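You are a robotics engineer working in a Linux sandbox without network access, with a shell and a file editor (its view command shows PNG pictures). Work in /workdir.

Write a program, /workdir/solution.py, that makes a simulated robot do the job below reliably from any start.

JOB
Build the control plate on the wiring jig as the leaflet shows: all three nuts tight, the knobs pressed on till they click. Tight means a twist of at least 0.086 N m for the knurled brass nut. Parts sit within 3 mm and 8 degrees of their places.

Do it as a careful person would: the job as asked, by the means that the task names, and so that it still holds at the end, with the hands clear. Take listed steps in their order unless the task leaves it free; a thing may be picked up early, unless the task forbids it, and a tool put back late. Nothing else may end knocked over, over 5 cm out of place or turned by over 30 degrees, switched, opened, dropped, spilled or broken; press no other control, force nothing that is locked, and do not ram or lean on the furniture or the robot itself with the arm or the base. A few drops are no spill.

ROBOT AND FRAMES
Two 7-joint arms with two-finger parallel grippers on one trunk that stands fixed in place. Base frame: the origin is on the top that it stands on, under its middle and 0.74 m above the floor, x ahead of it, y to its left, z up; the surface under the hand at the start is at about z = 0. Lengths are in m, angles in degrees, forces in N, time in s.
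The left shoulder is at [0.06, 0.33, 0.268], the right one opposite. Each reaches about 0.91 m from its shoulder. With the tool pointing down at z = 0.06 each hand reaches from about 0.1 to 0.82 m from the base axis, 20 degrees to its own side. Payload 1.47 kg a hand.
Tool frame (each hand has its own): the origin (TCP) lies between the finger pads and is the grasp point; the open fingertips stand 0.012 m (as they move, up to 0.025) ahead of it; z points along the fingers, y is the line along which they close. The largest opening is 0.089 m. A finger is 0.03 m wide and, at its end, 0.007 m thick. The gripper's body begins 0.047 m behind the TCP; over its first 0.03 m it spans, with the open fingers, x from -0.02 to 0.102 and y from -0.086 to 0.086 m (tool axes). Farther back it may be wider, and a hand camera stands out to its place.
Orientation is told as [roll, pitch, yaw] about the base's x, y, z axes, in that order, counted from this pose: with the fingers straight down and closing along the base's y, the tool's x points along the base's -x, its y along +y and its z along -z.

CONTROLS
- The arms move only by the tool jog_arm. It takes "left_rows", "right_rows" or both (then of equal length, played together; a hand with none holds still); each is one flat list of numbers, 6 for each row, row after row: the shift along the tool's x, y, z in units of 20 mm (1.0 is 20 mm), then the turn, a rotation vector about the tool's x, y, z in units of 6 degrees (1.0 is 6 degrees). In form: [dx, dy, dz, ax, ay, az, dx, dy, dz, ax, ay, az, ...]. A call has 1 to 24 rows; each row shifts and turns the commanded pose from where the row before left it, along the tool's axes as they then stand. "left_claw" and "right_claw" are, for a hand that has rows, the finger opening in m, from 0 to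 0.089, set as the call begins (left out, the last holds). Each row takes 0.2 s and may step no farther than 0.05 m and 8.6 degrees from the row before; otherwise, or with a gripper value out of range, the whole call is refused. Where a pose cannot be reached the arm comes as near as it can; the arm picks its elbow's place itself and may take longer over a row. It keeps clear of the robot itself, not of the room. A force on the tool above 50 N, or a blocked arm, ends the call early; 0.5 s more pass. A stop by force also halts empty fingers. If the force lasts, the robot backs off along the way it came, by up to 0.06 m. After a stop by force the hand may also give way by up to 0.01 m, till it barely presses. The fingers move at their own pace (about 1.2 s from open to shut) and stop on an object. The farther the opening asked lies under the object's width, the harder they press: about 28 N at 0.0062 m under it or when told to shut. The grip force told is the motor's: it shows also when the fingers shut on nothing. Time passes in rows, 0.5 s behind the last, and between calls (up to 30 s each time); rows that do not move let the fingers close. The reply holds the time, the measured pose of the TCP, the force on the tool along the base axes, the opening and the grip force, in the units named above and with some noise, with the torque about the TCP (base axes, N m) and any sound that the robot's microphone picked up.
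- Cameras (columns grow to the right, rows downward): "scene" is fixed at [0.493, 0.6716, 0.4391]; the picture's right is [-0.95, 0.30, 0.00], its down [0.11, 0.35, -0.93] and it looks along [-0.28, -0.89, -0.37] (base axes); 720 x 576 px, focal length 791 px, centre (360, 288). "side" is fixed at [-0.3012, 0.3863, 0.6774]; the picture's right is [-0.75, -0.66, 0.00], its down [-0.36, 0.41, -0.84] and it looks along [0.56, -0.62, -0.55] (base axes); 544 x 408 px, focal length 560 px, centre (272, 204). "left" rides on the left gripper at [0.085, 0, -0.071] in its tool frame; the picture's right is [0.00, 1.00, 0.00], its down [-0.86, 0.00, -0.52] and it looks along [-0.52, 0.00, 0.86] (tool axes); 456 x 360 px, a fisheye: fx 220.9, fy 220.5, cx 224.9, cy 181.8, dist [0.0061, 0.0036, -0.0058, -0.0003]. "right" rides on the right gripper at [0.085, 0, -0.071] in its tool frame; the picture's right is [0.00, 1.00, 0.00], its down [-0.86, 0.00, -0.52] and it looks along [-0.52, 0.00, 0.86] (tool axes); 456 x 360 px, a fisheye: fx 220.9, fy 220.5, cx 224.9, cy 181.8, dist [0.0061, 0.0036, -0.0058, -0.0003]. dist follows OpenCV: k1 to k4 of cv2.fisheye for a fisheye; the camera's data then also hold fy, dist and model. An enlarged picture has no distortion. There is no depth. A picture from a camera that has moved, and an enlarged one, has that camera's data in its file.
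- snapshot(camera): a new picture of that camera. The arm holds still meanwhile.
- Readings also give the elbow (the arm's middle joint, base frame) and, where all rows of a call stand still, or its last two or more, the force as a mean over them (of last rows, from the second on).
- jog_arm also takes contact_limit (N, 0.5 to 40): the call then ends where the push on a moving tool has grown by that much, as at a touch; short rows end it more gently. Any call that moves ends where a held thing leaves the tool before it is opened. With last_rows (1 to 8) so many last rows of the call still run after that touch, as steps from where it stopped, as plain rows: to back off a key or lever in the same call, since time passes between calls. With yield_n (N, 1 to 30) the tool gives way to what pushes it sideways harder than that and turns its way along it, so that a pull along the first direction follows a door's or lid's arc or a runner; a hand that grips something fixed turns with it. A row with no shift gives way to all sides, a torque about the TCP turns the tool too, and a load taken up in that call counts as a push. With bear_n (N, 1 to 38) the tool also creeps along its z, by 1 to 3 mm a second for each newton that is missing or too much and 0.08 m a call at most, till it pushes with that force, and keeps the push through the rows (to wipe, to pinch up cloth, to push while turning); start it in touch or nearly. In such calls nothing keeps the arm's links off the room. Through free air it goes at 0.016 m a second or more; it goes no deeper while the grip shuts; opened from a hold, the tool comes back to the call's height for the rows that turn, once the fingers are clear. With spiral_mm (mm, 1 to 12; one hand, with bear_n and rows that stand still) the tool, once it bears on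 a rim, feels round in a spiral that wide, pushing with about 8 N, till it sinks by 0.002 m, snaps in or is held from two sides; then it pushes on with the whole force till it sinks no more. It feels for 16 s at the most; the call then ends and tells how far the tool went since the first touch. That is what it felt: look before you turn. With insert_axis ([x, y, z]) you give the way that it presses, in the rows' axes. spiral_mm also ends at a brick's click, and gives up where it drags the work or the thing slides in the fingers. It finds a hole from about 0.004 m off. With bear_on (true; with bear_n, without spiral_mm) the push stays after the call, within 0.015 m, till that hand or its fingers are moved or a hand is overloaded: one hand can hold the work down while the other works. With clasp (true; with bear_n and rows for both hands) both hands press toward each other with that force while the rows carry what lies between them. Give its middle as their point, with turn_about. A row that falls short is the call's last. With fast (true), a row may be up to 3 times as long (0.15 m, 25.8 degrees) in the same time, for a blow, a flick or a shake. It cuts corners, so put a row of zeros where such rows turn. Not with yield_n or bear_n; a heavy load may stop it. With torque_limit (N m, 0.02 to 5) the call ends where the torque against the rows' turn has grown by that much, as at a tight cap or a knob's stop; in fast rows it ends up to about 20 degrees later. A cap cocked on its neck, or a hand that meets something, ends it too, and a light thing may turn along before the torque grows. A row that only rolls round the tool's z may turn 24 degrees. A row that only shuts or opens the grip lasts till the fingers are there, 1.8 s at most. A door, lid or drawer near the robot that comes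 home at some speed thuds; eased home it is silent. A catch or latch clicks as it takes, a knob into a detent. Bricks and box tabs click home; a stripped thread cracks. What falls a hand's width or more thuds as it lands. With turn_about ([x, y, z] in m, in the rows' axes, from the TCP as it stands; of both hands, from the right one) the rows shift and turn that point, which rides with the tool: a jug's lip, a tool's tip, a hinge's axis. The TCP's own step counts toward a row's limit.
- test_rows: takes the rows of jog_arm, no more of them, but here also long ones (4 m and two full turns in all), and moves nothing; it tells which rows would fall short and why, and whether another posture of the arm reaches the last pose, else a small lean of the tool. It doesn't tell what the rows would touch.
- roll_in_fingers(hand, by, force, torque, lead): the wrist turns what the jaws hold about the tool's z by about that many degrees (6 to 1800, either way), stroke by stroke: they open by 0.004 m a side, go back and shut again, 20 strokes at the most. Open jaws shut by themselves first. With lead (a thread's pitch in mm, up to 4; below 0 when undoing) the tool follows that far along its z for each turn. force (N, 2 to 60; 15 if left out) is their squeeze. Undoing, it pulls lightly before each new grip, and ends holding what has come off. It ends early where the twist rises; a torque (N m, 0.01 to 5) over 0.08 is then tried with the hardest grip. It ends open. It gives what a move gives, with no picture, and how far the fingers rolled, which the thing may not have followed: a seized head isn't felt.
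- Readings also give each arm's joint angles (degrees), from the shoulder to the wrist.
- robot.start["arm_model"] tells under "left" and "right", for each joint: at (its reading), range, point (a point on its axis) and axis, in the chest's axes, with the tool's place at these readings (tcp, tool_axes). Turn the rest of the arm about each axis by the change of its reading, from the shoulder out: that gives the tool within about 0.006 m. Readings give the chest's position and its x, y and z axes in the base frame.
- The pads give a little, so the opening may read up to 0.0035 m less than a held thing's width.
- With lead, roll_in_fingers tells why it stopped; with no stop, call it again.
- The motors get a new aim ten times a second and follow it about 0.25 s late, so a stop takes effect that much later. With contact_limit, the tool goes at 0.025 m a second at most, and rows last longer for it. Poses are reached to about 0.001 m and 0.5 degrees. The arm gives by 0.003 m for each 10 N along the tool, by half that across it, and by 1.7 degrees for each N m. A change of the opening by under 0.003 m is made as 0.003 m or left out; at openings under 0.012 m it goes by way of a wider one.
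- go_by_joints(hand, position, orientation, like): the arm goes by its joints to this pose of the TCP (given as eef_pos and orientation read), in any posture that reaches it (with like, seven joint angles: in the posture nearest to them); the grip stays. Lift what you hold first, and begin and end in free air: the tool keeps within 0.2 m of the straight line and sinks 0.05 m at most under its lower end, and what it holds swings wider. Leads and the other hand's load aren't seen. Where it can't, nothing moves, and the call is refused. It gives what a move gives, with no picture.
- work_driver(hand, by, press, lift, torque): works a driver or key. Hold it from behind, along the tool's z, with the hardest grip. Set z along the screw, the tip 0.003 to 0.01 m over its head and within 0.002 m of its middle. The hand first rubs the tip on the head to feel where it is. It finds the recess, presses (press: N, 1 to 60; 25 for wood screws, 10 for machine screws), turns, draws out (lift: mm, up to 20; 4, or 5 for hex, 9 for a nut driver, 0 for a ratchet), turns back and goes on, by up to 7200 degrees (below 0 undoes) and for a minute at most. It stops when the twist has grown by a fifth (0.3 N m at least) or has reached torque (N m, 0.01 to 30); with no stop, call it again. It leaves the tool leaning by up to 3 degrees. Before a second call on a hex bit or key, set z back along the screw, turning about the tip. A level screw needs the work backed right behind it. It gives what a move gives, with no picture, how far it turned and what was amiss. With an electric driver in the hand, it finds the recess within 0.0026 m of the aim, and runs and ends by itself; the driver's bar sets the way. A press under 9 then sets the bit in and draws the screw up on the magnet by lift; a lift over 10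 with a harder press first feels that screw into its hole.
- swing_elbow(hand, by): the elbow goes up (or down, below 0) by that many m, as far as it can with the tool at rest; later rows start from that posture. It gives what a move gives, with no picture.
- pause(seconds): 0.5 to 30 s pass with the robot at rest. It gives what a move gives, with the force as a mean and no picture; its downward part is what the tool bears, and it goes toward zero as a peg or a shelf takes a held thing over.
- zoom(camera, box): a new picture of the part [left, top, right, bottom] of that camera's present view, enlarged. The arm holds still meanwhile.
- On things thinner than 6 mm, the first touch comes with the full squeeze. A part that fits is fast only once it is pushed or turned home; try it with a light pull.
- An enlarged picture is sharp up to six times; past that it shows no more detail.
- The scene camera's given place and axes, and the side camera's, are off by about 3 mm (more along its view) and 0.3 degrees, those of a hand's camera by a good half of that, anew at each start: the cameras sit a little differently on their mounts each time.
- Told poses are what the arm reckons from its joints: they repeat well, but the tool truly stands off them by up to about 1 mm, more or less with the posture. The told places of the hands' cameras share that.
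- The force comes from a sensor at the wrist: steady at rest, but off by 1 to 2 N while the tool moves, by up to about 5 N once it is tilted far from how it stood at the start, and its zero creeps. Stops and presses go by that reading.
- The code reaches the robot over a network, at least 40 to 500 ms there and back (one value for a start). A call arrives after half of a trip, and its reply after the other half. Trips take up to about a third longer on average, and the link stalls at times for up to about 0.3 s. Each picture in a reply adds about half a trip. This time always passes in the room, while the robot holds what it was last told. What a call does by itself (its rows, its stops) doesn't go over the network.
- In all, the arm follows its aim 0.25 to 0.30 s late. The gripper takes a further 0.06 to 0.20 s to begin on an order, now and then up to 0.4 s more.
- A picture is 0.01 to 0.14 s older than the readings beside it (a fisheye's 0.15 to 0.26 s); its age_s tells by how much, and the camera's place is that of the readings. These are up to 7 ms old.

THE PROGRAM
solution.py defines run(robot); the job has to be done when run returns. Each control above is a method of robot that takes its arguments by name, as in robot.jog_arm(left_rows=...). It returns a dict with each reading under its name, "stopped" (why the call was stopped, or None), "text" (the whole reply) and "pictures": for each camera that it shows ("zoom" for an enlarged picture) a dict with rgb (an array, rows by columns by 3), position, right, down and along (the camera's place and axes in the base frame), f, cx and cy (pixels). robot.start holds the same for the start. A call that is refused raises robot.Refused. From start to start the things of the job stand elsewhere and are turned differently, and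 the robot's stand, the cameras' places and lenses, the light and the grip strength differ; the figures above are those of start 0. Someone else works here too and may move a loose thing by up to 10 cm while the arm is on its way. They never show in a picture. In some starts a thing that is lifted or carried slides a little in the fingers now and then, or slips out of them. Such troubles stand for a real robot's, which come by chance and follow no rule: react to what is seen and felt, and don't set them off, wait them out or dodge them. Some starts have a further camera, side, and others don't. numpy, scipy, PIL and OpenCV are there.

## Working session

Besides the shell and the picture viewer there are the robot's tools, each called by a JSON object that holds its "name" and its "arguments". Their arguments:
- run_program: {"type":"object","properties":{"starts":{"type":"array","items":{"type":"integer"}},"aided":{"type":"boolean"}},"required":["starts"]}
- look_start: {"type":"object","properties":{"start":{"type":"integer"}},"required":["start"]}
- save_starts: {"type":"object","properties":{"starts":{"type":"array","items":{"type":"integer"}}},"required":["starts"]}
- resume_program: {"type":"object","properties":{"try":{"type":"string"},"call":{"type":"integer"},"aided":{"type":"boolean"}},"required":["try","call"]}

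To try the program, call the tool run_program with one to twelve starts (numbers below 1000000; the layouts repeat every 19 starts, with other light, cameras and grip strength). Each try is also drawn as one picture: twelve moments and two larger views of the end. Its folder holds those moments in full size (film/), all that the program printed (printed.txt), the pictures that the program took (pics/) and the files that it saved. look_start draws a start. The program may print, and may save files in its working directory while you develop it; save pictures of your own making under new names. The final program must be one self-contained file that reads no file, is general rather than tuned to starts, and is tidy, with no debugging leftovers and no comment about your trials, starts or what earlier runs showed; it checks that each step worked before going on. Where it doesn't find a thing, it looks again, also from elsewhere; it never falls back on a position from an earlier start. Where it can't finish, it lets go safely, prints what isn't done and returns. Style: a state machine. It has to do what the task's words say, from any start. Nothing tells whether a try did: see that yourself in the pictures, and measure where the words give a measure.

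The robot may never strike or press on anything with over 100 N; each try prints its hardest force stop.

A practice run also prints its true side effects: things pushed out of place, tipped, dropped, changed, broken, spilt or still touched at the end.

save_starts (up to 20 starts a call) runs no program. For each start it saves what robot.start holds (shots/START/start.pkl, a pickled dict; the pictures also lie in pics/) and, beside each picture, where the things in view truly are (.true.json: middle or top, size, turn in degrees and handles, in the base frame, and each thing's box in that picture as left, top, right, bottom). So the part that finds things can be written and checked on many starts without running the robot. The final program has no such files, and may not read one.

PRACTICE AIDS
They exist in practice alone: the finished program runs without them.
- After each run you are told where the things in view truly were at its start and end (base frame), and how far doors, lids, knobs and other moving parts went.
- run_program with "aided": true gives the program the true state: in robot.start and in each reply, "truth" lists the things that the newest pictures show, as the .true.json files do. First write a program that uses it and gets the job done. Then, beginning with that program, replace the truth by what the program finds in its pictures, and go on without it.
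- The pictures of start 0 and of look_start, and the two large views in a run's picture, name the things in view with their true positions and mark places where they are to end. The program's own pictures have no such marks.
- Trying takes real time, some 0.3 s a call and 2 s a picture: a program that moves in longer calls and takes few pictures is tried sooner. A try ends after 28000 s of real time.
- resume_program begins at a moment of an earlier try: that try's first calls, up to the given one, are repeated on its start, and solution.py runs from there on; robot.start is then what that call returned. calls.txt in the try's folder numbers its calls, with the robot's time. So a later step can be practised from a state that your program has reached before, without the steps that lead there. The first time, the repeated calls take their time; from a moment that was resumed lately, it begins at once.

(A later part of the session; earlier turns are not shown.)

{"name": "resume_program", "arguments": {"try": "025_start11", "call": 348, "aided": true}}

```text
start 11: the program crashed; ended at 604 s after 17 calls; force stops 0; side effects: cp nut is still touched; picture: runs/026_start11/film.png
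truly, at the start (base frame, m): control pot middle [0.139, -0.075, 0.017], turned -179.0 degrees; control pot middle [0.255, 0.007, 0.017], turned 103.0 degrees; control pot middle [0.304, 0.178, 0.017], turned 70.0 degrees; control plate middle [0.355, -0.063, 0.015], turned -77.0 degrees; knurled brass nut middle [0.226, -0.271, 0.024], turned 90.0 degrees; black dome knob middle [0.295, -0.315, 0.023], turned 70.0 degrees; knurled brass nut middle [0.276, -0.271, 0.024], turned 90.0 degrees; black dome knob middle [0.372, 0.082, 0.009], turned 163.0 degrees; knurled brass nut middle [0.326, -0.271, 0.024], turned 90.0 degrees; black dome knob middle [0.334, -0.422, 0.009], turned 34.0 degrees; control plate leaflet middle [0.571, -0.058, 0.133], turned -92.0 degrees; plate rest middle [0.355, -0.063, 0.007], turned -77.0 degrees; knob board middle [0.275, -0.299, 0.013], turned -90.0 degrees; pole piece middle [0.344, 0.246, 0.021], turned -90.0 degrees; pole piece middle [0.312, 0.246, 0.021], turned -90.0 degrees; pole piece middle [0.28, 0.246, 0.021], turned -90.0 degrees
truly, at the end (base frame, m): control pot middle [0.248, -0.12, 0.03], turned -89.0 degrees; control pot middle [0.249, -0.075, 0.03], turned -88.0 degrees; control pot middle [0.248, -0.164, 0.03], turned -90.0 degrees; control plate middle [0.254, -0.12, 0.028], turned -90.0 degrees; knurled brass nut middle [0.227, -0.272, 0.024], turned 88.0 degrees; black dome knob middle [0.295, -0.318, 0.023], turned 69.0 degrees; knurled brass nut middle [0.253, -0.12, 0.033], turned -171.0 degrees; black dome knob middle [0.372, 0.082, 0.009], turned 163.0 degrees; knurled brass nut middle [0.255, -0.075, 0.062], turned 128.0 degrees; black dome knob middle [0.334, -0.422, 0.009], turned 34.0 degrees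; plate rest middle [0.355, -0.063, 0.007], turned -77.0 degrees; knob board middle [0.276, -0.302, 0.013], turned -92.0 degrees; control plate leaflet middle [0.571, -0.058, 0.133], turned -92.0 degrees; pole piece middle [0.248, 0.246, 0.021], turned -90.0 degrees; pole piece middle [0.28, 0.246, 0.021], turned -90.0 degrees; pole piece middle [0.216, 0.246, 0.021], turned -90.0 degrees
hover [0.226, -0.271, 0.024] 90.0 0
hover [0.253, -0.12, 0.033] -171.0 0
hover [0.31, -0.282, 0.017] -52.0 180
fit_nut
Traceback (most recent call last):
  File "solution.py", line 1725, in run
    go_on(*snap.load(globals(),robot,'/workdir/runs/025_start11/state_00579.1.pkl'))
    ~~~~~^^^^^^^^^^^^^^^^^^^^^^^^^^^^^^^^^^^^^^^^^^^^^^^^^^^^^^^^^^^^^^^^^^^^^^^^^^^
  File "solution.py", line 1716, in go_on
    stem = bench.find_stem(STEM, job.slot, picture, [nut])
  File "solution.py", line 962, in find_stem
    stem, _ = picture.search([Body(shape, self.pocket(slot, POCKET_FLOOR))], 5, 0.5, others)
              ~~~~~~~~~~~~~~^^^^^^^^^^^^^^^^^^^^^^^^^^^^^^^^^^^^^^^^^^^^^^^^^^^^^^^^^^^^^^^^
  File "solution.py", line 594, in search
    points, _, normals = self.outline(body, others)
                         ~~~~~~~~~~~~^^^^^^^^^^^^^^
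  File "solution.py", line 550, in outline
    seen &= ~other.shape.hides(other.own(points), other.own(self.eye), skin=-0.5)
             ^^^^^^^^^^^
AttributeError: 'NoneType' object has no attribute 'shape'
```

```bash
cd /workdir && ls && wc -l src/*.py && cat build.sh
```

```text
__pycache__
build.sh
dev
exp
pics
runs
shots
solution.py
src
start0
view
   51 src/10_head.py
   13 src/15_debug.py
  245 src/20_arm.py
  173 src/25_shapes.py
  152 src/30_picture.py
  141 src/40_survey.py
  276 src/50_bench.py
  220 src/60_plan.py
  432 src/70_job.py
 1703 total
#!/bin/sh
# usage: build.sh [experiment file appended at the end]
cd /workdir; cat src/*.py $1 > solution.py; python3 -m py_compile solution.py
```

```bash
cd /workdir && cat src/10_head.py src/15_debug.py src/20_arm.py
```

```text
"""Builds the control plate on the wiring jig: pots, plate, nuts, knobs.

The left hand does the assembly and finds everything with its own camera; the
right hand only fetches what the left cannot reach.  Lengths are in mm, angles
in degrees, forces in N, all in the base frame unless a name says otherwise.
"""
from dataclasses import dataclass, field, replace
from functools import lru_cache
from itertools import product

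import cv2
import numpy as np
from scipy.spatial.transform import Rotation

UP = np.array([0.0, 0.0, 1.0])


class Trouble(Exception):
    """A step did not work out; the state machine decides what comes next."""


def turn(axis, degrees):
    return Rotation.from_euler(axis, degrees, degrees=True).as_matrix()


def swivel(vector):
    """The rotation matrix of a rotation vector in radians."""
    return Rotation.from_rotvec(vector).as_matrix()


def bearing(vector):
    return float(np.degrees(np.arctan2(vector[1], vector[0])))


def level(degrees):
    """The level unit vector with this bearing."""
    return np.array([np.cos(np.radians(degrees)), np.sin(np.radians(degrees)), 0.0])


def wrap(degrees, period=360.0):
    return (degrees + period / 2) % period - period / 2


def apart(a, b):
    """The distance of two points, seen from above."""
    return float(np.hypot(a[0] - b[0], a[1] - b[1]))


def at_height(point, z):
    return np.array([point[0], point[1], z], float)

np.set_printoptions(precision=1, suppress=True, linewidth=200) #D
SHOWN = [0] #D
def log(*words): #D
    with open("log.txt", "a") as f: print(*words, file=f) #D
def show(picture, tag, *bodies, others=()): #D
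    im = picture.rgb[..., ::-1].copy(); SHOWN[0] += 1 #D
    for b in bodies: #D
        for a in picture.outline(b, others)[1]: cv2.circle(im, (int(a[0] * 16), int(a[1] * 16)), 12, (0, 255, 0), -1, cv2.LINE_AA, 4) #D
    cv2.imwrite(f"v{SHOWN[0]:03d}_{tag}.jpg", im); log(f"      [v{SHOWN[0]:03d}]") #D
def log_bench(b): #D
    for t in b.loose: log(f"  {t.kind} {t.posture} {t.middle} yaw {t.body.yaw:.0f} floor {t.floor} s{t.score:.2f}") #D
    log("  boards", [(x.p[:2].round().tolist(), (2 * x.shape.boxes[0][1][:2]).round().tolist()) for x in b.boards], "leaflets", [(x.p[:2].round().tolist(), round(x.yaw), round(x.shape.boxes[0][1][1])) for x in b.leaflets]) #D
import sys; sys.path.insert(0, "/workdir/dev"); import snap #D

# ------------------------------------------------------------------ the arms

SHOULDER = {"left": np.array([60.0, 330.0, 268.0]), "right": np.array([60.0, -330.0, 268.0])}
FINGERS_DOWN = np.diag([-1.0, 1.0, -1.0])
CAMERA_PLACE = np.array([85.0, 0.0, -71.0])
GIVE = np.array([0.15, 0.15, 0.3])      # mm by which the arm yields to a newton, across and along the fingers
TIP = 25.4                      # how far the fingertips stand ahead of the TCP when nearly shut


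def tip_ahead(opening):
    return float(np.interp(opening, [0, 10, 20, 30, 40, 60, 89], [24.7, 25.3, 25.5, 25.1, 24.5, 21.5, 12.4]))


@dataclass
class Pose:
    """A TCP pose with level jaws: the yaw, then a tilt about the closing line."""
    p: np.ndarray
    yaw: float
    tilt: float = 0.0

    @property
    def R(self):
        return turn("z", self.yaw) @ turn("y", self.tilt) @ FINGERS_DOWN

    def shifted(self, by):
        return replace(self, p=self.p + by)

    def at_height(self, z):
        return replace(self, p=at_height(self.p, z))

    @staticmethod
    def placing(tool_point, point, yaw, tilt=0.0):
        """The pose that puts a point given in tool axes at a point of the room."""
        pose = Pose(np.asarray(point, float), yaw, tilt)
        return pose.shifted(-pose.R @ tool_point)


class Arm:
    """One arm with its gripper and camera; it keeps track of the commanded pose."""

    def __init__(self, robot, name, readings):
        self.robot, self.name, self.readings = robot, name, readings
        self.shoulder = SHOULDER[name]
        camera = robot.start["pictures"][name]
        self.lens = {key: camera[key] for key in ("f", "cx", "cy", "dist")}
        self.view_size = np.array(camera["rgb"].shape[1::-1], float)
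        self.camera_place = (1000 * np.array(camera["position"]) - self.p) @ self.R
        self.camera_axes = np.array([camera[axis] for axis in ("right", "down", "along")]) @ self.R
        self.mount = np.zeros(6)    # camera's error: shift (mm) and turn (rad) in its own axes
        self.heard = []
        self.resync()

    def read(self, what):
        return np.array(self.readings[f"{self.name}_{what}"], float)

    @property
    def p(self):
        return 1000 * self.read("eef_pos")

    @property
    def R(self):
        return turn("xyz", self.read("orientation")) @ FINGERS_DOWN

    @property
    def opening(self):
        return 1000 * float(self.read("width"))

    @property
    def squeezing(self):
        return float(self.read("finger_force")) > 8 and self.opening > 2.5

    @property
    def pose(self):
        """The commanded pose, its yaw counted the way that the wrist is wound."""
        p, R = self.aim
        yaw = bearing(R[:, 1]) - 90
        wrist = self.read("joint angles")[6] * (1 if self.name == "left" else -1)
        wound = bearing(p - self.shoulder) + 180 + wrist
        tilt = np.degrees(np.arctan2(R[2, 0], -R[2, 2]))
        return Pose(p.copy(), wound + wrap(yaw - wound), float(tilt))

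    def resync(self):
        self.aim = (self.p, self.R)

    def call(self, control, **arguments):
        """Runs a control that moves this arm; returns the reply."""
        reply = getattr(self.robot, control)(**arguments)
        self.readings.update(reply)
        self.heard += [line for line in reply["text"].splitlines() if line.startswith("heard")]
        return reply

    def winding(self, pose):
        """The pose's yaw from the arm's heading; the wrist allows 5 to 355."""
        return (pose.yaw - bearing(pose.p - self.shoulder)) % 360

    def path(self, poses, step, turn_step=7.0):
        """Small steps through the poses, turning the way that the wrist allows."""
        steps, last = [], self.pose
        for pose in poses:
            yaw = bearing(pose.p - self.shoulder) + self.winding(pose)
            angle = np.hypot(yaw - last.yaw, pose.tilt - last.tilt)
            count = int(np.ceil(max(np.linalg.norm(pose.p - last.p) / step, angle / turn_step, 1)))
            steps += [Pose(last.p + k * (pose.p - last.p), last.yaw + k * (yaw - last.yaw),
                           last.tilt + k * (pose.tilt - last.tilt)) for k in np.arange(1, count + 1) / count]
            last = steps[-1]
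        return steps

    def rows(self, steps):
        rows, (p, R) = [], self.aim
        for pose in steps:
            spin = Rotation.from_matrix(R.T @ pose.R).as_rotvec(degrees=True)
            rows.append(np.r_[R.T @ (pose.p - p) / 20, spin / 6])
            p, R = pose.p, pose.R
        return rows

    def astray(self, mm, degrees):
        """Whether the tool is farther than this from the commanded pose."""
        p, R = self.aim
        return np.linalg.norm(p - self.p) > mm or np.degrees(Rotation.from_matrix(R.T @ self.R).magnitude()) > degrees

    def may_reach(self, pose):
        """A quick guess whether the pose is within the arm's span and the wrist's range."""
        flange = pose.p - 247 * pose.R[:, 2]
        outward = level(bearing(flange - self.shoulder))
        across = outward - pose.R[:, 2] * (outward @ pose.R[:, 2])
        wrist = flange - 76 * across / max(np.linalg.norm(across), 1e-6) - self.shoulder
        return 125 < np.hypot(*wrist[:2]) and np.linalg.norm(wrist) < 640 and 15 < self.winding(pose) < 345

    def reaches(self, *poses):
        """Whether the arm can go through these poses, clear of the robot itself."""
        rows = self.rows(self.path(poses, 400, 60))
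        try:
            reply = self.robot.test_rows(**{f"{self.name}_rows": np.ravel(rows).tolist()})
        except self.robot.Refused:
            return False
        return reply["text"].startswith("every row is in reach")

    def jog(self, rows, opening=None, **options):
        """Plays up to 24 rows; returns why they were stopped, or None."""
        if opening is not None:
            options[f"{self.name}_claw"] = opening / 1000
        stop = self.call("jog_arm", **{f"{self.name}_rows": np.ravel(rows).tolist()}, **options)["stopped"]
        start, R = self.aim
        p = start
        for row in rows:
            p, R = p + 20 * R @ row[:3], R @ swivel(np.radians(6 * row[3:]))
        if stop and "on the row's line" in stop:
            way = (p - start) / max(np.linalg.norm(p - start), 1e-9)
            p = start + way * (way @ (self.p - start))
        self.aim = (p, R)
        if stop and "on the row's line" not in stop:
            self.resync()
        return stop

    def move(self, *poses, step=36.0, opening=None):
        """Goes through the poses in free air."""
        steps, mends = self.path(poses, step), 0
        while steps:
            stop = self.jog(self.rows(steps[:23]) + [np.zeros(6)], opening)
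            steps = steps[23:]
            if stop or self.astray(12, 4) or mends > 3:
                log("move", stop, self.p, self.aim[0], mends) #D
                self.resync()
                raise Trouble(f"the {self.name} arm was stopped: {stop or 'it fell short'}")
            if self.astray(1.8, 0.7):
                self.resync()
                mends += not steps
                steps = self.path(steps[:1] or poses[-1:], step) + steps[1:]

    def grip(self, opening):
        self.jog([np.zeros(6)], opening)

    def look(self, points):
        """An enlarged picture that takes in these points of the room, once the arm is at rest."""
        self.call("pause", seconds=0.5)
        q = ((np.asarray(points, float) - self.p) @ self.R - self.camera_place) @ self.camera_axes.T
        off_axis = np.maximum(np.hypot(q[:, 0], q[:, 1]), 1e-9)
        angle = np.arctan2(off_axis, q[:, 2])
        radius = angle * (1 + np.polyval(np.r_[self.lens["dist"][::-1], 0], angle ** 2))
        pixels = [self.lens["cx"], self.lens["cy"]] + self.lens["f"] * q[:, :2] * (radius / off_axis)[:, None]
        size = self.view_size
        half = np.clip(np.ptp(pixels, axis=0).max() / 2, size[0] / 12, size[1] / 2)
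        middle = np.clip((pixels.min(0) + pixels.max(0)) / 2, half, size - half)
        reply = self.robot.zoom(camera=self.name, box=np.r_[middle - half, middle + half].tolist())
        return Picture(reply["pictures"]["zoom"], self)

    def look_at(self, point, radius):
        return self.look(np.asarray(point) + radius * np.r_[np.eye(3), -np.eye(3)])

    def settle(self, pose, within=0.3, tries=5):
        """Goes to the pose and trims away what the joints' friction leaves of the way."""
        aim = pose
        for _ in range(tries):
            self.move(aim)
            miss = self.p - pose.p
            if np.hypot(*miss[:2]) < within:
                break
            aim = aim.shifted(-0.6 * miss)

    def feel(self, way, limit=3.0, step=2.5):
        """Goes this way slowly; tells whether it touched something."""
        steps = self.path([self.pose.shifted(way)], step)
        for first in range(0, len(steps), 24):
            stop = self.jog(self.rows(steps[first:first + 24]), contact_limit=limit)
            if stop and "as much as was asked" not in stop:
                raise Trouble(f"the {self.name} arm was stopped: {stop}")
            if stop:
                return True
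        return False

    def bear(self, force, rows=3, **options):
        """Pushes along the fingers with this force; with spiral_mm it feels for a hole meanwhile."""
        self.jog([np.zeros(6)] * rows, bear_n=force, **options)
        self.resync()

    def push(self, forces, done):
        """From a touch, presses straight down with each force in turn till done() holds, and lets off again.

        Each step also steers out the sideways force that comes of the arm's give.
        """
        touch = self.pose
        for force in forces:
            if done():
                break
            miss = force * UP - self.read("force")
            stop = self.jog(self.rows(self.path([self.pose.shifted(-np.clip(GIVE * miss, -2, 2))], 2)) + [np.zeros(6)] * 2)
            log(f"  pushed {force} {self.p - touch.p} aim {self.aim[0] - touch.p} {self.read('force')} {self.heard} {stop}") #D
            if stop:
                break
        self.jog(self.rows(self.path([touch.shifted(3 * UP)], 4)) + [np.zeros(6)])

    def rise(self, height):
        """Goes straight up from wherever the tool is, also out of a push."""
        self.jog(self.rows(self.path([self.pose.shifted(height * UP)], max(10, height / 20))) + [np.zeros(6)])
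        if self.astray(1.8, 0.7):
            self.resync()

    def in_hand(self, body):
        """A body of the room, told in the tool's axes."""
        return Body(body.shape, (body.p - self.p) @ self.R, self.R.T @ body.R)

    def in_room(self, held):
        return Body(held.shape, self.p + self.R @ held.p, self.R @ held.R)
```

```bash
cd /workdir && cat src/25_shapes.py src/30_picture.py
```

```text
# ------------------------------------------------------------------ the parts' shapes

PITCH = 45.0                    # from pocket to pocket, and from hole to hole
JIG_TOP, POCKET_FLOOR = 22.0, 13.0
POT_FACE, BUSHING_TOP, SHAFT_TOP = 13.7, 23.5, 33.5     # above the pot's bottom
PLATE_THICK, REST_TOP = 2.3, 14.1
NUT_HEIGHT, NUT_ON_PEG, BOARD_TOP = 6.0, 21.0, 14.0
KNOB_RADIUS, KNOB_HEIGHT = 9.35, 18.0
PLATE_DOWN = POCKET_FLOOR + POT_FACE
NUT_DOWN, NUT_LANDED = 29.3, 34.5           # heights of a nut's bottom: tight, and on the first thread
KNOB_DOWN, KNOB_LANDED = 37.0, 38.2         # heights of a knob's bottom: clicked, and just put on
SLOTS = (0, -1, 1)              # the pockets, in pitches from the middle one


def corners(half_x, half_y, bottom, top):
    return np.array(list(product((-half_x, half_x), (-half_y, half_y), (bottom, top))), float)


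def ring(radius, z, centre=(0, 0), arc=(0, 360), count=32):
    """Points on a level circle, each with its tangent."""
    a = np.radians(arc[0] + (np.arange(count) + 0.5) * (arc[1] - arc[0]) / count)
    c, s = np.cos(a), np.sin(a)
    return np.c_[centre[0] + radius * c, centre[1] + radius * s, z + 0 * a, -s, c, 0 * a]


def line(a, b, count=8):
    a, b = np.array(a, float), np.array(b, float)
    along = (np.arange(count)[:, None] + 0.5) / count
    return np.c_[a + along * (b - a), np.tile((b - a) / np.linalg.norm(b - a), (count, 1))]


def enters_box(start, way, low, high):
    """Whether each ray passes through the box."""
    way = np.where(abs(way) < 1e-9, 1e-9, way)
    t0, t1 = (np.array(low) - start) / way, (np.array(high) - start) / way
    return np.maximum(np.minimum(t0, t1).max(1), 0) < np.maximum(t0, t1).min(1)


def enters_cylinder(start, way, radius, bottom, top):
    rise = np.where(abs(way[:, 2]) < 1e-9, 1e-9, way[:, 2])
    t0, t1 = (bottom - start[:, 2]) / rise, (top - start[:, 2]) / rise
    first, last = np.maximum(np.minimum(t0, t1), 0), np.maximum(t0, t1)
    nearest = -(start[:, :2] * way[:, :2]).sum(1) / np.maximum((way[:, :2] ** 2).sum(1), 1e-9)
    closest = start[:, :2] + np.clip(nearest, first, last)[:, None] * way[:, :2]
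    return (first < last) & (np.hypot(*closest.T) < radius)


def flanks(band, eye):
    """The two contour lines of a band (radius, z, radius, z) about the z axis, seen from the eye."""
    r0, z0, r1, z1 = band
    cosine = (r0 + (r1 - r0) / (z1 - z0) * (eye[2] - z0)) / max(np.hypot(*eye[:2]), 1e-6)
    if abs(cosine) > 0.9:
        return []
    count = int(np.ceil(np.hypot(r1 - r0, z1 - z0) / 1.4))
    ways = [level(bearing(eye) + side * np.degrees(np.arccos(cosine))) for side in (-1, 1)]
    return [line(at_height(r0 * way, z0), at_height(r1 * way, z1), count) for way in ways]


@dataclass(eq=False)
class Shape:
    """The edges of a part in its own axes, and the solids that it is made of."""
    edges: list = field(default_factory=list)
    bands: list = field(default_factory=list)           # round walls, seen by their contours
    cylinders: list = field(default_factory=list)       # radius, bottom, top, about the z axis
    boxes: list = field(default_factory=list)           # low corner, high corner

    def outline(self, eye):
        """The edge points and tangents that are seen from the eye."""
        edges = np.concatenate(self.edges + [side for band in self.bands for side in flanks(band, eye)])
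        seen = ~self.hides(edges[:, :3], eye)
        return edges[seen, :3], edges[seen, 3:]

    def distance(self, points):
        """How far each point is from the solids."""
        radius, z = np.hypot(points[..., 0], points[..., 1]), points[..., 2]
        gaps = [np.hypot(np.maximum(radius - r, 0), np.maximum(np.maximum(bottom - z, z - top), 0))
                for r, bottom, top in self.cylinders]
        gaps += [np.linalg.norm(points - np.clip(points, low, high), axis=-1) for low, high in self.boxes]
        return np.min(gaps, axis=0)

    def hides(self, points, eye, skin=0.15):
        hidden = np.zeros(len(points), bool)
        for radius, bottom, top in self.cylinders:
            hidden |= enters_cylinder(points, eye - points, radius - skin, bottom + skin, top - skin)
        for low, high in self.boxes:
            hidden |= enters_box(points, eye - points, np.add(low, skin), np.subtract(high, skin))
        return hidden


def jig_shape():
    """The origin lies on the top, in the middle pocket; the slots point along x."""
    edges = []
    for y in (-PITCH, 0, PITCH):
        edges += [ring(12.6, -0.7, (0, y), (47, 313), 24), line([24.9, y - 7.6, -0.7], [24.9, y + 7.6, -0.7], 5)]
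        edges += [line([10.5, y + side, -0.7], [24, y + side, -0.7], 4) for side in (-8.65, 8.65)]
    for side in (-1, 1):
        edges += [line([38 * side, -92, 0], [38 * side, 92, 0], 24),
                  line([-32, 99.5 * side, 0], [32, 99.5 * side, 0], 10)]
        edges += [ring(3.6, 0.3, (26 * side, y), count=10) for y in (-88, 88)]
    return Shape(edges, boxes=[([-38, -99.5, -JIG_TOP], [38, 99.5, -0.7])])


def pot_shape(lugs=True):
    """The origin lies in the middle of the bottom; the lugs point along x."""
    edges = [ring(12.0, 0.2), ring(12.2, 10.0), ring(12.2, 11.5), ring(11.2, POT_FACE),
             ring(4.5, POT_FACE, count=12), ring(4.5, BUSHING_TOP, count=12), ring(2.3, SHAFT_TOP, count=10)]
    cylinders = [(12.0, 0, 10), (12.2, 10, 11.5), (11.2, 11.5, POT_FACE),
                 (4.5, POT_FACE, BUSHING_TOP), (3.0, BUSHING_TOP, SHAFT_TOP - 0.6)]
    bands = [(12.0, 1, 12.0, 9), (4.5, 14.7, 4.5, 22.5), (3.0, 24.5, 3.0, 32)]
    if not lugs:
        return Shape(edges, bands, cylinders)
    edges += [line([10.5, y, 11.5], [16.5, y, 11.5], 5) for y in (-8, 8)] + [line([16.5, -8, 11.5], [16.5, 8, 11.5])]
    for y in (-6, 0, 6):
        edges.append(line([22, y - 1.75, 5.3], [22, y + 1.75, 5.3], 3))
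        edges += [line([17, y + side, 5.3], [22, y + side, 5.3], 3) for side in (-1.75, 1.75)]
    return Shape(edges, bands, cylinders, [([0, -8, 10], [16.5, 8, 11.5]), ([14, -7.7, 4.8], [22, 7.7, 5.3])])


def plate_shape():
    """The origin lies under the middle hole; the plate's length runs along y."""
    z = PLATE_THICK
    edges = [ring(5.0, z, (0, y), count=16) for y in (-PITCH, 0, PITCH)]
    for side in (-1, 1):
        edges += [ring(1.9, z, (0, 74 * side), count=6), ring(17, z, (0, 66 * side), (0, 180 * side), 14),
                  line([17 * side, -66, z], [17 * side, 66, z], 30)]
    return Shape(edges, boxes=[([-17, -70, 0], [17, 70, z]), ([-11, -79, 0], [11, 79, z])])


JIG, POT, POT_BODY, PLATE = jig_shape(), pot_shape(), pot_shape(lugs=False), plate_shape()
NUT = Shape([ring(7.97, NUT_HEIGHT), ring(4.81, NUT_HEIGHT, count=24), ring(8.1, 0), ring(4.81, 0, count=24)],
            cylinders=[(7.9, 0, NUT_HEIGHT)])
KNOB = Shape([ring(9.15, 0), ring(3.3, 0), ring(8.8, 16.2)],
             [(KNOB_RADIUS, 0.5, KNOB_RADIUS, 13.5), (8.5, 16.35, 5.5, 17.5), (5.5, 17.5, 0.5, 18.3)],
             [(KNOB_RADIUS, 0.3, 13.5), (8.8, 0, 16.2), (5.5, 16.2, 17.5)])
STEM = Shape([ring(4.5, BUSHING_TOP, count=16), ring(2.3, SHAFT_TOP, count=12), ring(5.0, 16.2, count=16)],
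             [(4.5, 17, 4.5, 22.5), (3.0, 24.5, 3.0, 32)], [(4.5, 16.2, BUSHING_TOP), (3.0, BUSHING_TOP, SHAFT_TOP - 0.6)])
SHAFT = Shape([ring(2.3, SHAFT_TOP, count=16)], [(3.0, 28.5, 3.0, 32.5)], [(3.0, BUSHING_TOP, SHAFT_TOP - 0.6)])
STEM_WITH_NUT = Shape([ring(7.97, 22.6), ring(4.81, 22.6), ring(2.3, SHAFT_TOP, count=12)],
                      [(3.0, 24.5, 3.0, 32)], [(7.9, 16.6, 22.6), (3.0, BUSHING_TOP, SHAFT_TOP - 0.6)])
PEG = Shape(cylinders=[(4.5, 0, 26)])
REST = Shape(boxes=[([-28, y - 7, -REST_TOP], [28, y + 7, 0]) for y in (-55, 55)] + [([-6, -55, -REST_TOP], [6, 55, 0])])


@dataclass
class Body:
    """A shape at a place."""
    shape: Shape
    p: np.ndarray
    R: np.ndarray = field(default_factory=lambda: np.eye(3))

    @property
    def yaw(self):
        return bearing(self.R[:, 0])

    @property
    def lean(self):
        return float(np.degrees(np.arccos(np.clip(self.R[2, 2], -1, 1))))

    def point(self, own):
        return self.p + np.asarray(own, float) @ self.R.T

    def own(self, point):
        return (np.asarray(point, float) - self.p) @ self.R

    def distance(self, points):
        return self.shape.distance(self.own(points))

    def lowest(self):
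        rims = [ring(radius, z)[:, :3] for radius, *ends in self.shape.cylinders for z in ends]
        rims += [np.array(list(product(*zip(*box))), float) for box in self.shape.boxes]
        return self.point(np.concatenate(rims))[:, 2].min()


# ------------------------------------------------------------------ pictures

def direction_maps(slope_a, slope_b, slack):
    """For each of eight directions, how clear an edge across it lies within some pixels of each pixel."""
    across = [np.linalg.norm(slope_a * np.float32(np.cos(a)) + slope_b * np.float32(np.sin(a)), axis=2)
              for a in np.arange(8) * np.pi / 8]
    disc = cv2.getStructuringElement(cv2.MORPH_ELLIPSE, (2 * int(slack / 2) + 1,) * 2)
    maps = [np.clip((across[k] - across[k - 4] - 0.008) / 0.05, 0, 1) for k in range(8)]
    return np.array([cv2.GaussianBlur(cv2.dilate(one, disc), (0, 0), max(slack / 2, 0.6)) for one in maps])


def direction_of(normals):
    return np.round(np.arctan2(normals[:, 1], normals[:, 0]) * 8 / np.pi).astype(int) % 8


class Picture:
    """A pinhole picture from a hand's camera, and the fitting of shapes to its edges."""

    def __init__(self, shot, arm):
        self.rgb, self.arm, self.opening = shot["rgb"], arm, arm.opening
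        self.f, self.centre = shot["f"], np.array([shot["cx"], shot["cy"]]) - 0.5
        self.told_eye = 1000 * np.array(shot["position"])
        self.told_axes = np.array([shot["right"], shot["down"], shot["along"]])
        self.tool_axes = self.told_axes.T @ arm.camera_axes
        self.tcp = self.told_eye - self.tool_axes @ arm.camera_place
        self.size = np.array(self.rgb.shape[1::-1])
        logs = np.log(cv2.GaussianBlur(self.rgb.astype(np.float32), (0, 0), 1.0) + 25)
        self.slopes = cv2.Sobel(logs, -1, 1, 0) / 8, cv2.Sobel(logs, -1, 0, 1) / 8

    @property
    def eye(self):
        return self.told_eye + self.arm.mount[:3] @ self.told_axes

    @property
    def axes(self):
        return swivel(self.arm.mount[3:]) @ self.told_axes

    def project(self, points):
        q = (points - self.eye) @ self.axes.T
        return self.centre + self.f * q[..., :2] / np.maximum(q[..., 2:], 1.0)

    def pixels_per_mm(self, point):
        return self.f / float((point - self.eye) @ self.axes[2])

    def along_ray(self, point, z):
        """The point at height z that looks to be where this one is."""
        return self.eye + (point - self.eye) * (z - self.eye[2]) / (point[2] - self.eye[2])

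    def shows(self, points):
        """Whether the points lie in the picture and are not behind the fingers."""
        pixels = self.project(points)
        shown = ((pixels > 3) & (pixels < self.size - 4)).all(1)
        start, eye = (points - self.tcp) @ self.tool_axes, (self.eye - self.tcp) @ self.tool_axes
        inner, tip = self.opening / 2 - 0.3, tip_ahead(self.opening) + 0.7
        for side in (-1, 1):
            for thick, end in ((9.5, tip), (14, tip - 20), (36, tip - 42)):
                y = sorted([side * inner, side * (inner + thick)])
                shown &= ~enters_box(start, eye - start, [-16, y[0], -60], [16, y[1], end])
        return shown

    def outline(self, body, others=()):
        """The body's visible edge points, their pixels and the edges' normals in the picture."""
        points, tangents = body.shape.outline(body.own(self.eye))
        points, tangents = body.point(points), tangents @ body.R.T
        seen = self.shows(points)
        for other in others:
            seen &= ~other.shape.hides(other.own(points), other.own(self.eye), skin=-0.5)
        points, pixels = points[seen], self.project(points[seen])
        along = self.project(points + 0.1 * tangents[seen]) - pixels
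        along /= np.maximum(np.linalg.norm(along, axis=1, keepdims=True), 1e-9)
        return points, pixels, along[:, ::-1] * [-1, 1]

    def sample(self, image, pixels, mode=cv2.INTER_LINEAR):
        return cv2.remap(image, np.ascontiguousarray(pixels, np.float32), None, mode)

    def edges_near(self, pixels, normals, reach, scale):
        """For each pixel, the offset of the likeliest edge along its normal, and its clearness.

        The slopes are averaged over a millimetre of the edge, which quiets the picture's grain.
        """
        steps = np.arange(-reach - 0.5, reach + 0.6, 0.5)
        track = pixels[:, None] + steps[None, :, None] * normals[:, None]
        along = scale * normals[:, None, ::-1] * [1, -1]
        across = sum(self.sample(self.slopes[k], track + mm * along, cv2.INTER_CUBIC) * normals[:, k, None, None]
                     for k in (0, 1) for mm in (-0.6, -0.3, 0, 0.3, 0.6))
        across = np.linalg.norm(across, axis=2) / 5
        before, here, after = across[:, :-2], across[:, 1:-1], across[:, 2:]
        peaks = np.where((here >= before) & (here >= after), here, 0)
        best = np.argmax(np.sqrt(peaks) * np.exp(-0.7 * (steps[1:-1] / reach) ** 2), axis=1)
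        at = np.arange(len(best)), best
        nudge = 0.25 * (after[at] - before[at]) / np.maximum(2 * here[at] - before[at] - after[at], 1e-6)
        return steps[1:-1][best] + np.clip(nudge, -0.25, 0.25), np.clip((peaks[at] - 0.015) / 0.035, 0, 1)

    def support(self, body, others=()):
        """The share of the body's visible outline that lies on edges of the picture."""
        points, pixels, normals = self.outline(body, others)
        if len(points) < 12:
            return 0.0
        scale = self.pixels_per_mm(body.p)
        slack = max(1.0, 0.3 * scale)
        offsets, clearness = self.edges_near(pixels, normals, 2 * slack, scale)
        return float(np.mean(clearness * np.exp(-0.5 * (offsets / slack) ** 2)))

    def search(self, bodies, radius, step=1.0, others=()):
        """The best of these bodies, each tried at level shifts up to the radius, and its score."""
        grid = np.arange(-int(radius / step), int(radius / step) + 1) * step
        shifts = np.array([[x, y, 0] for x in grid for y in grid if np.hypot(x, y) <= radius])
        maps = direction_maps(*self.slopes, step * self.pixels_per_mm(bodies[0].p))
        best, best_score = bodies[0], 0.0
        for body in bodies:
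            points, _, normals = self.outline(body, others)
            if len(points) < 12:
                continue
            pixels = np.clip(np.round(self.project(points + shifts[:, None])), 0, self.size - 1).astype(int)
            scores = maps[direction_of(normals), pixels[..., 1], pixels[..., 0]].mean(1)
            if scores.max() > best_score:
                best, best_score = replace(body, p=body.p + shifts[scores.argmax()]), float(scores.max())
        return best, best_score


def fit(pictures, body, doubt, reach=1.5, others=(), mount_doubt=np.zeros(6), axes=np.eye(3)):
    """Draws a body onto the pictures' edges.

    doubt says how far it may be off: three shifts (mm) and three turns (degrees) along the
    given axes.  With mount_doubt, the camera's mount is corrected as well.
    """
    arm = pictures[0].arm
    scale = np.r_[doubt[:3], np.radians(doubt[3:]), mount_doubt[:3], np.radians(mount_doubt[3:])]
    gone = np.zeros(12)
    for window in np.geomspace(reach, 0.3, 9):
        normal_matrix, pull = np.eye(12), -gone
        for picture in pictures:
            points, pixels, normals = picture.outline(body, others)
            if not len(points):
                continue
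            span = max(1.5, window * picture.pixels_per_mm(body.p))
            offsets, clearness = picture.edges_near(pixels, normals, span, picture.pixels_per_mm(body.p))
            q = (points - picture.eye) @ picture.axes.T
            by_q = picture.f / q[:, 2:] * np.c_[normals, -(normals * q[:, :2]).sum(1) / q[:, 2]]
            by_point = by_q @ picture.axes
            J = np.c_[by_point @ axes, np.cross(points - body.p, by_point) @ axes, -by_q, np.cross(q, by_q)] * scale
            weight = clearness / (1 + (offsets / (0.35 * span)) ** 2) / 2.0 ** 2
            normal_matrix = normal_matrix + J.T @ (J * weight[:, None])
            pull = pull + J.T @ (weight * offsets)
        change = np.linalg.solve(normal_matrix, pull)
        gone += change
        change *= scale
        body = replace(body, p=body.p + axes @ change[:3], R=swivel(axes @ change[3:6]) @ body.R)
        arm.mount = arm.mount + change[6:]
    return body
```

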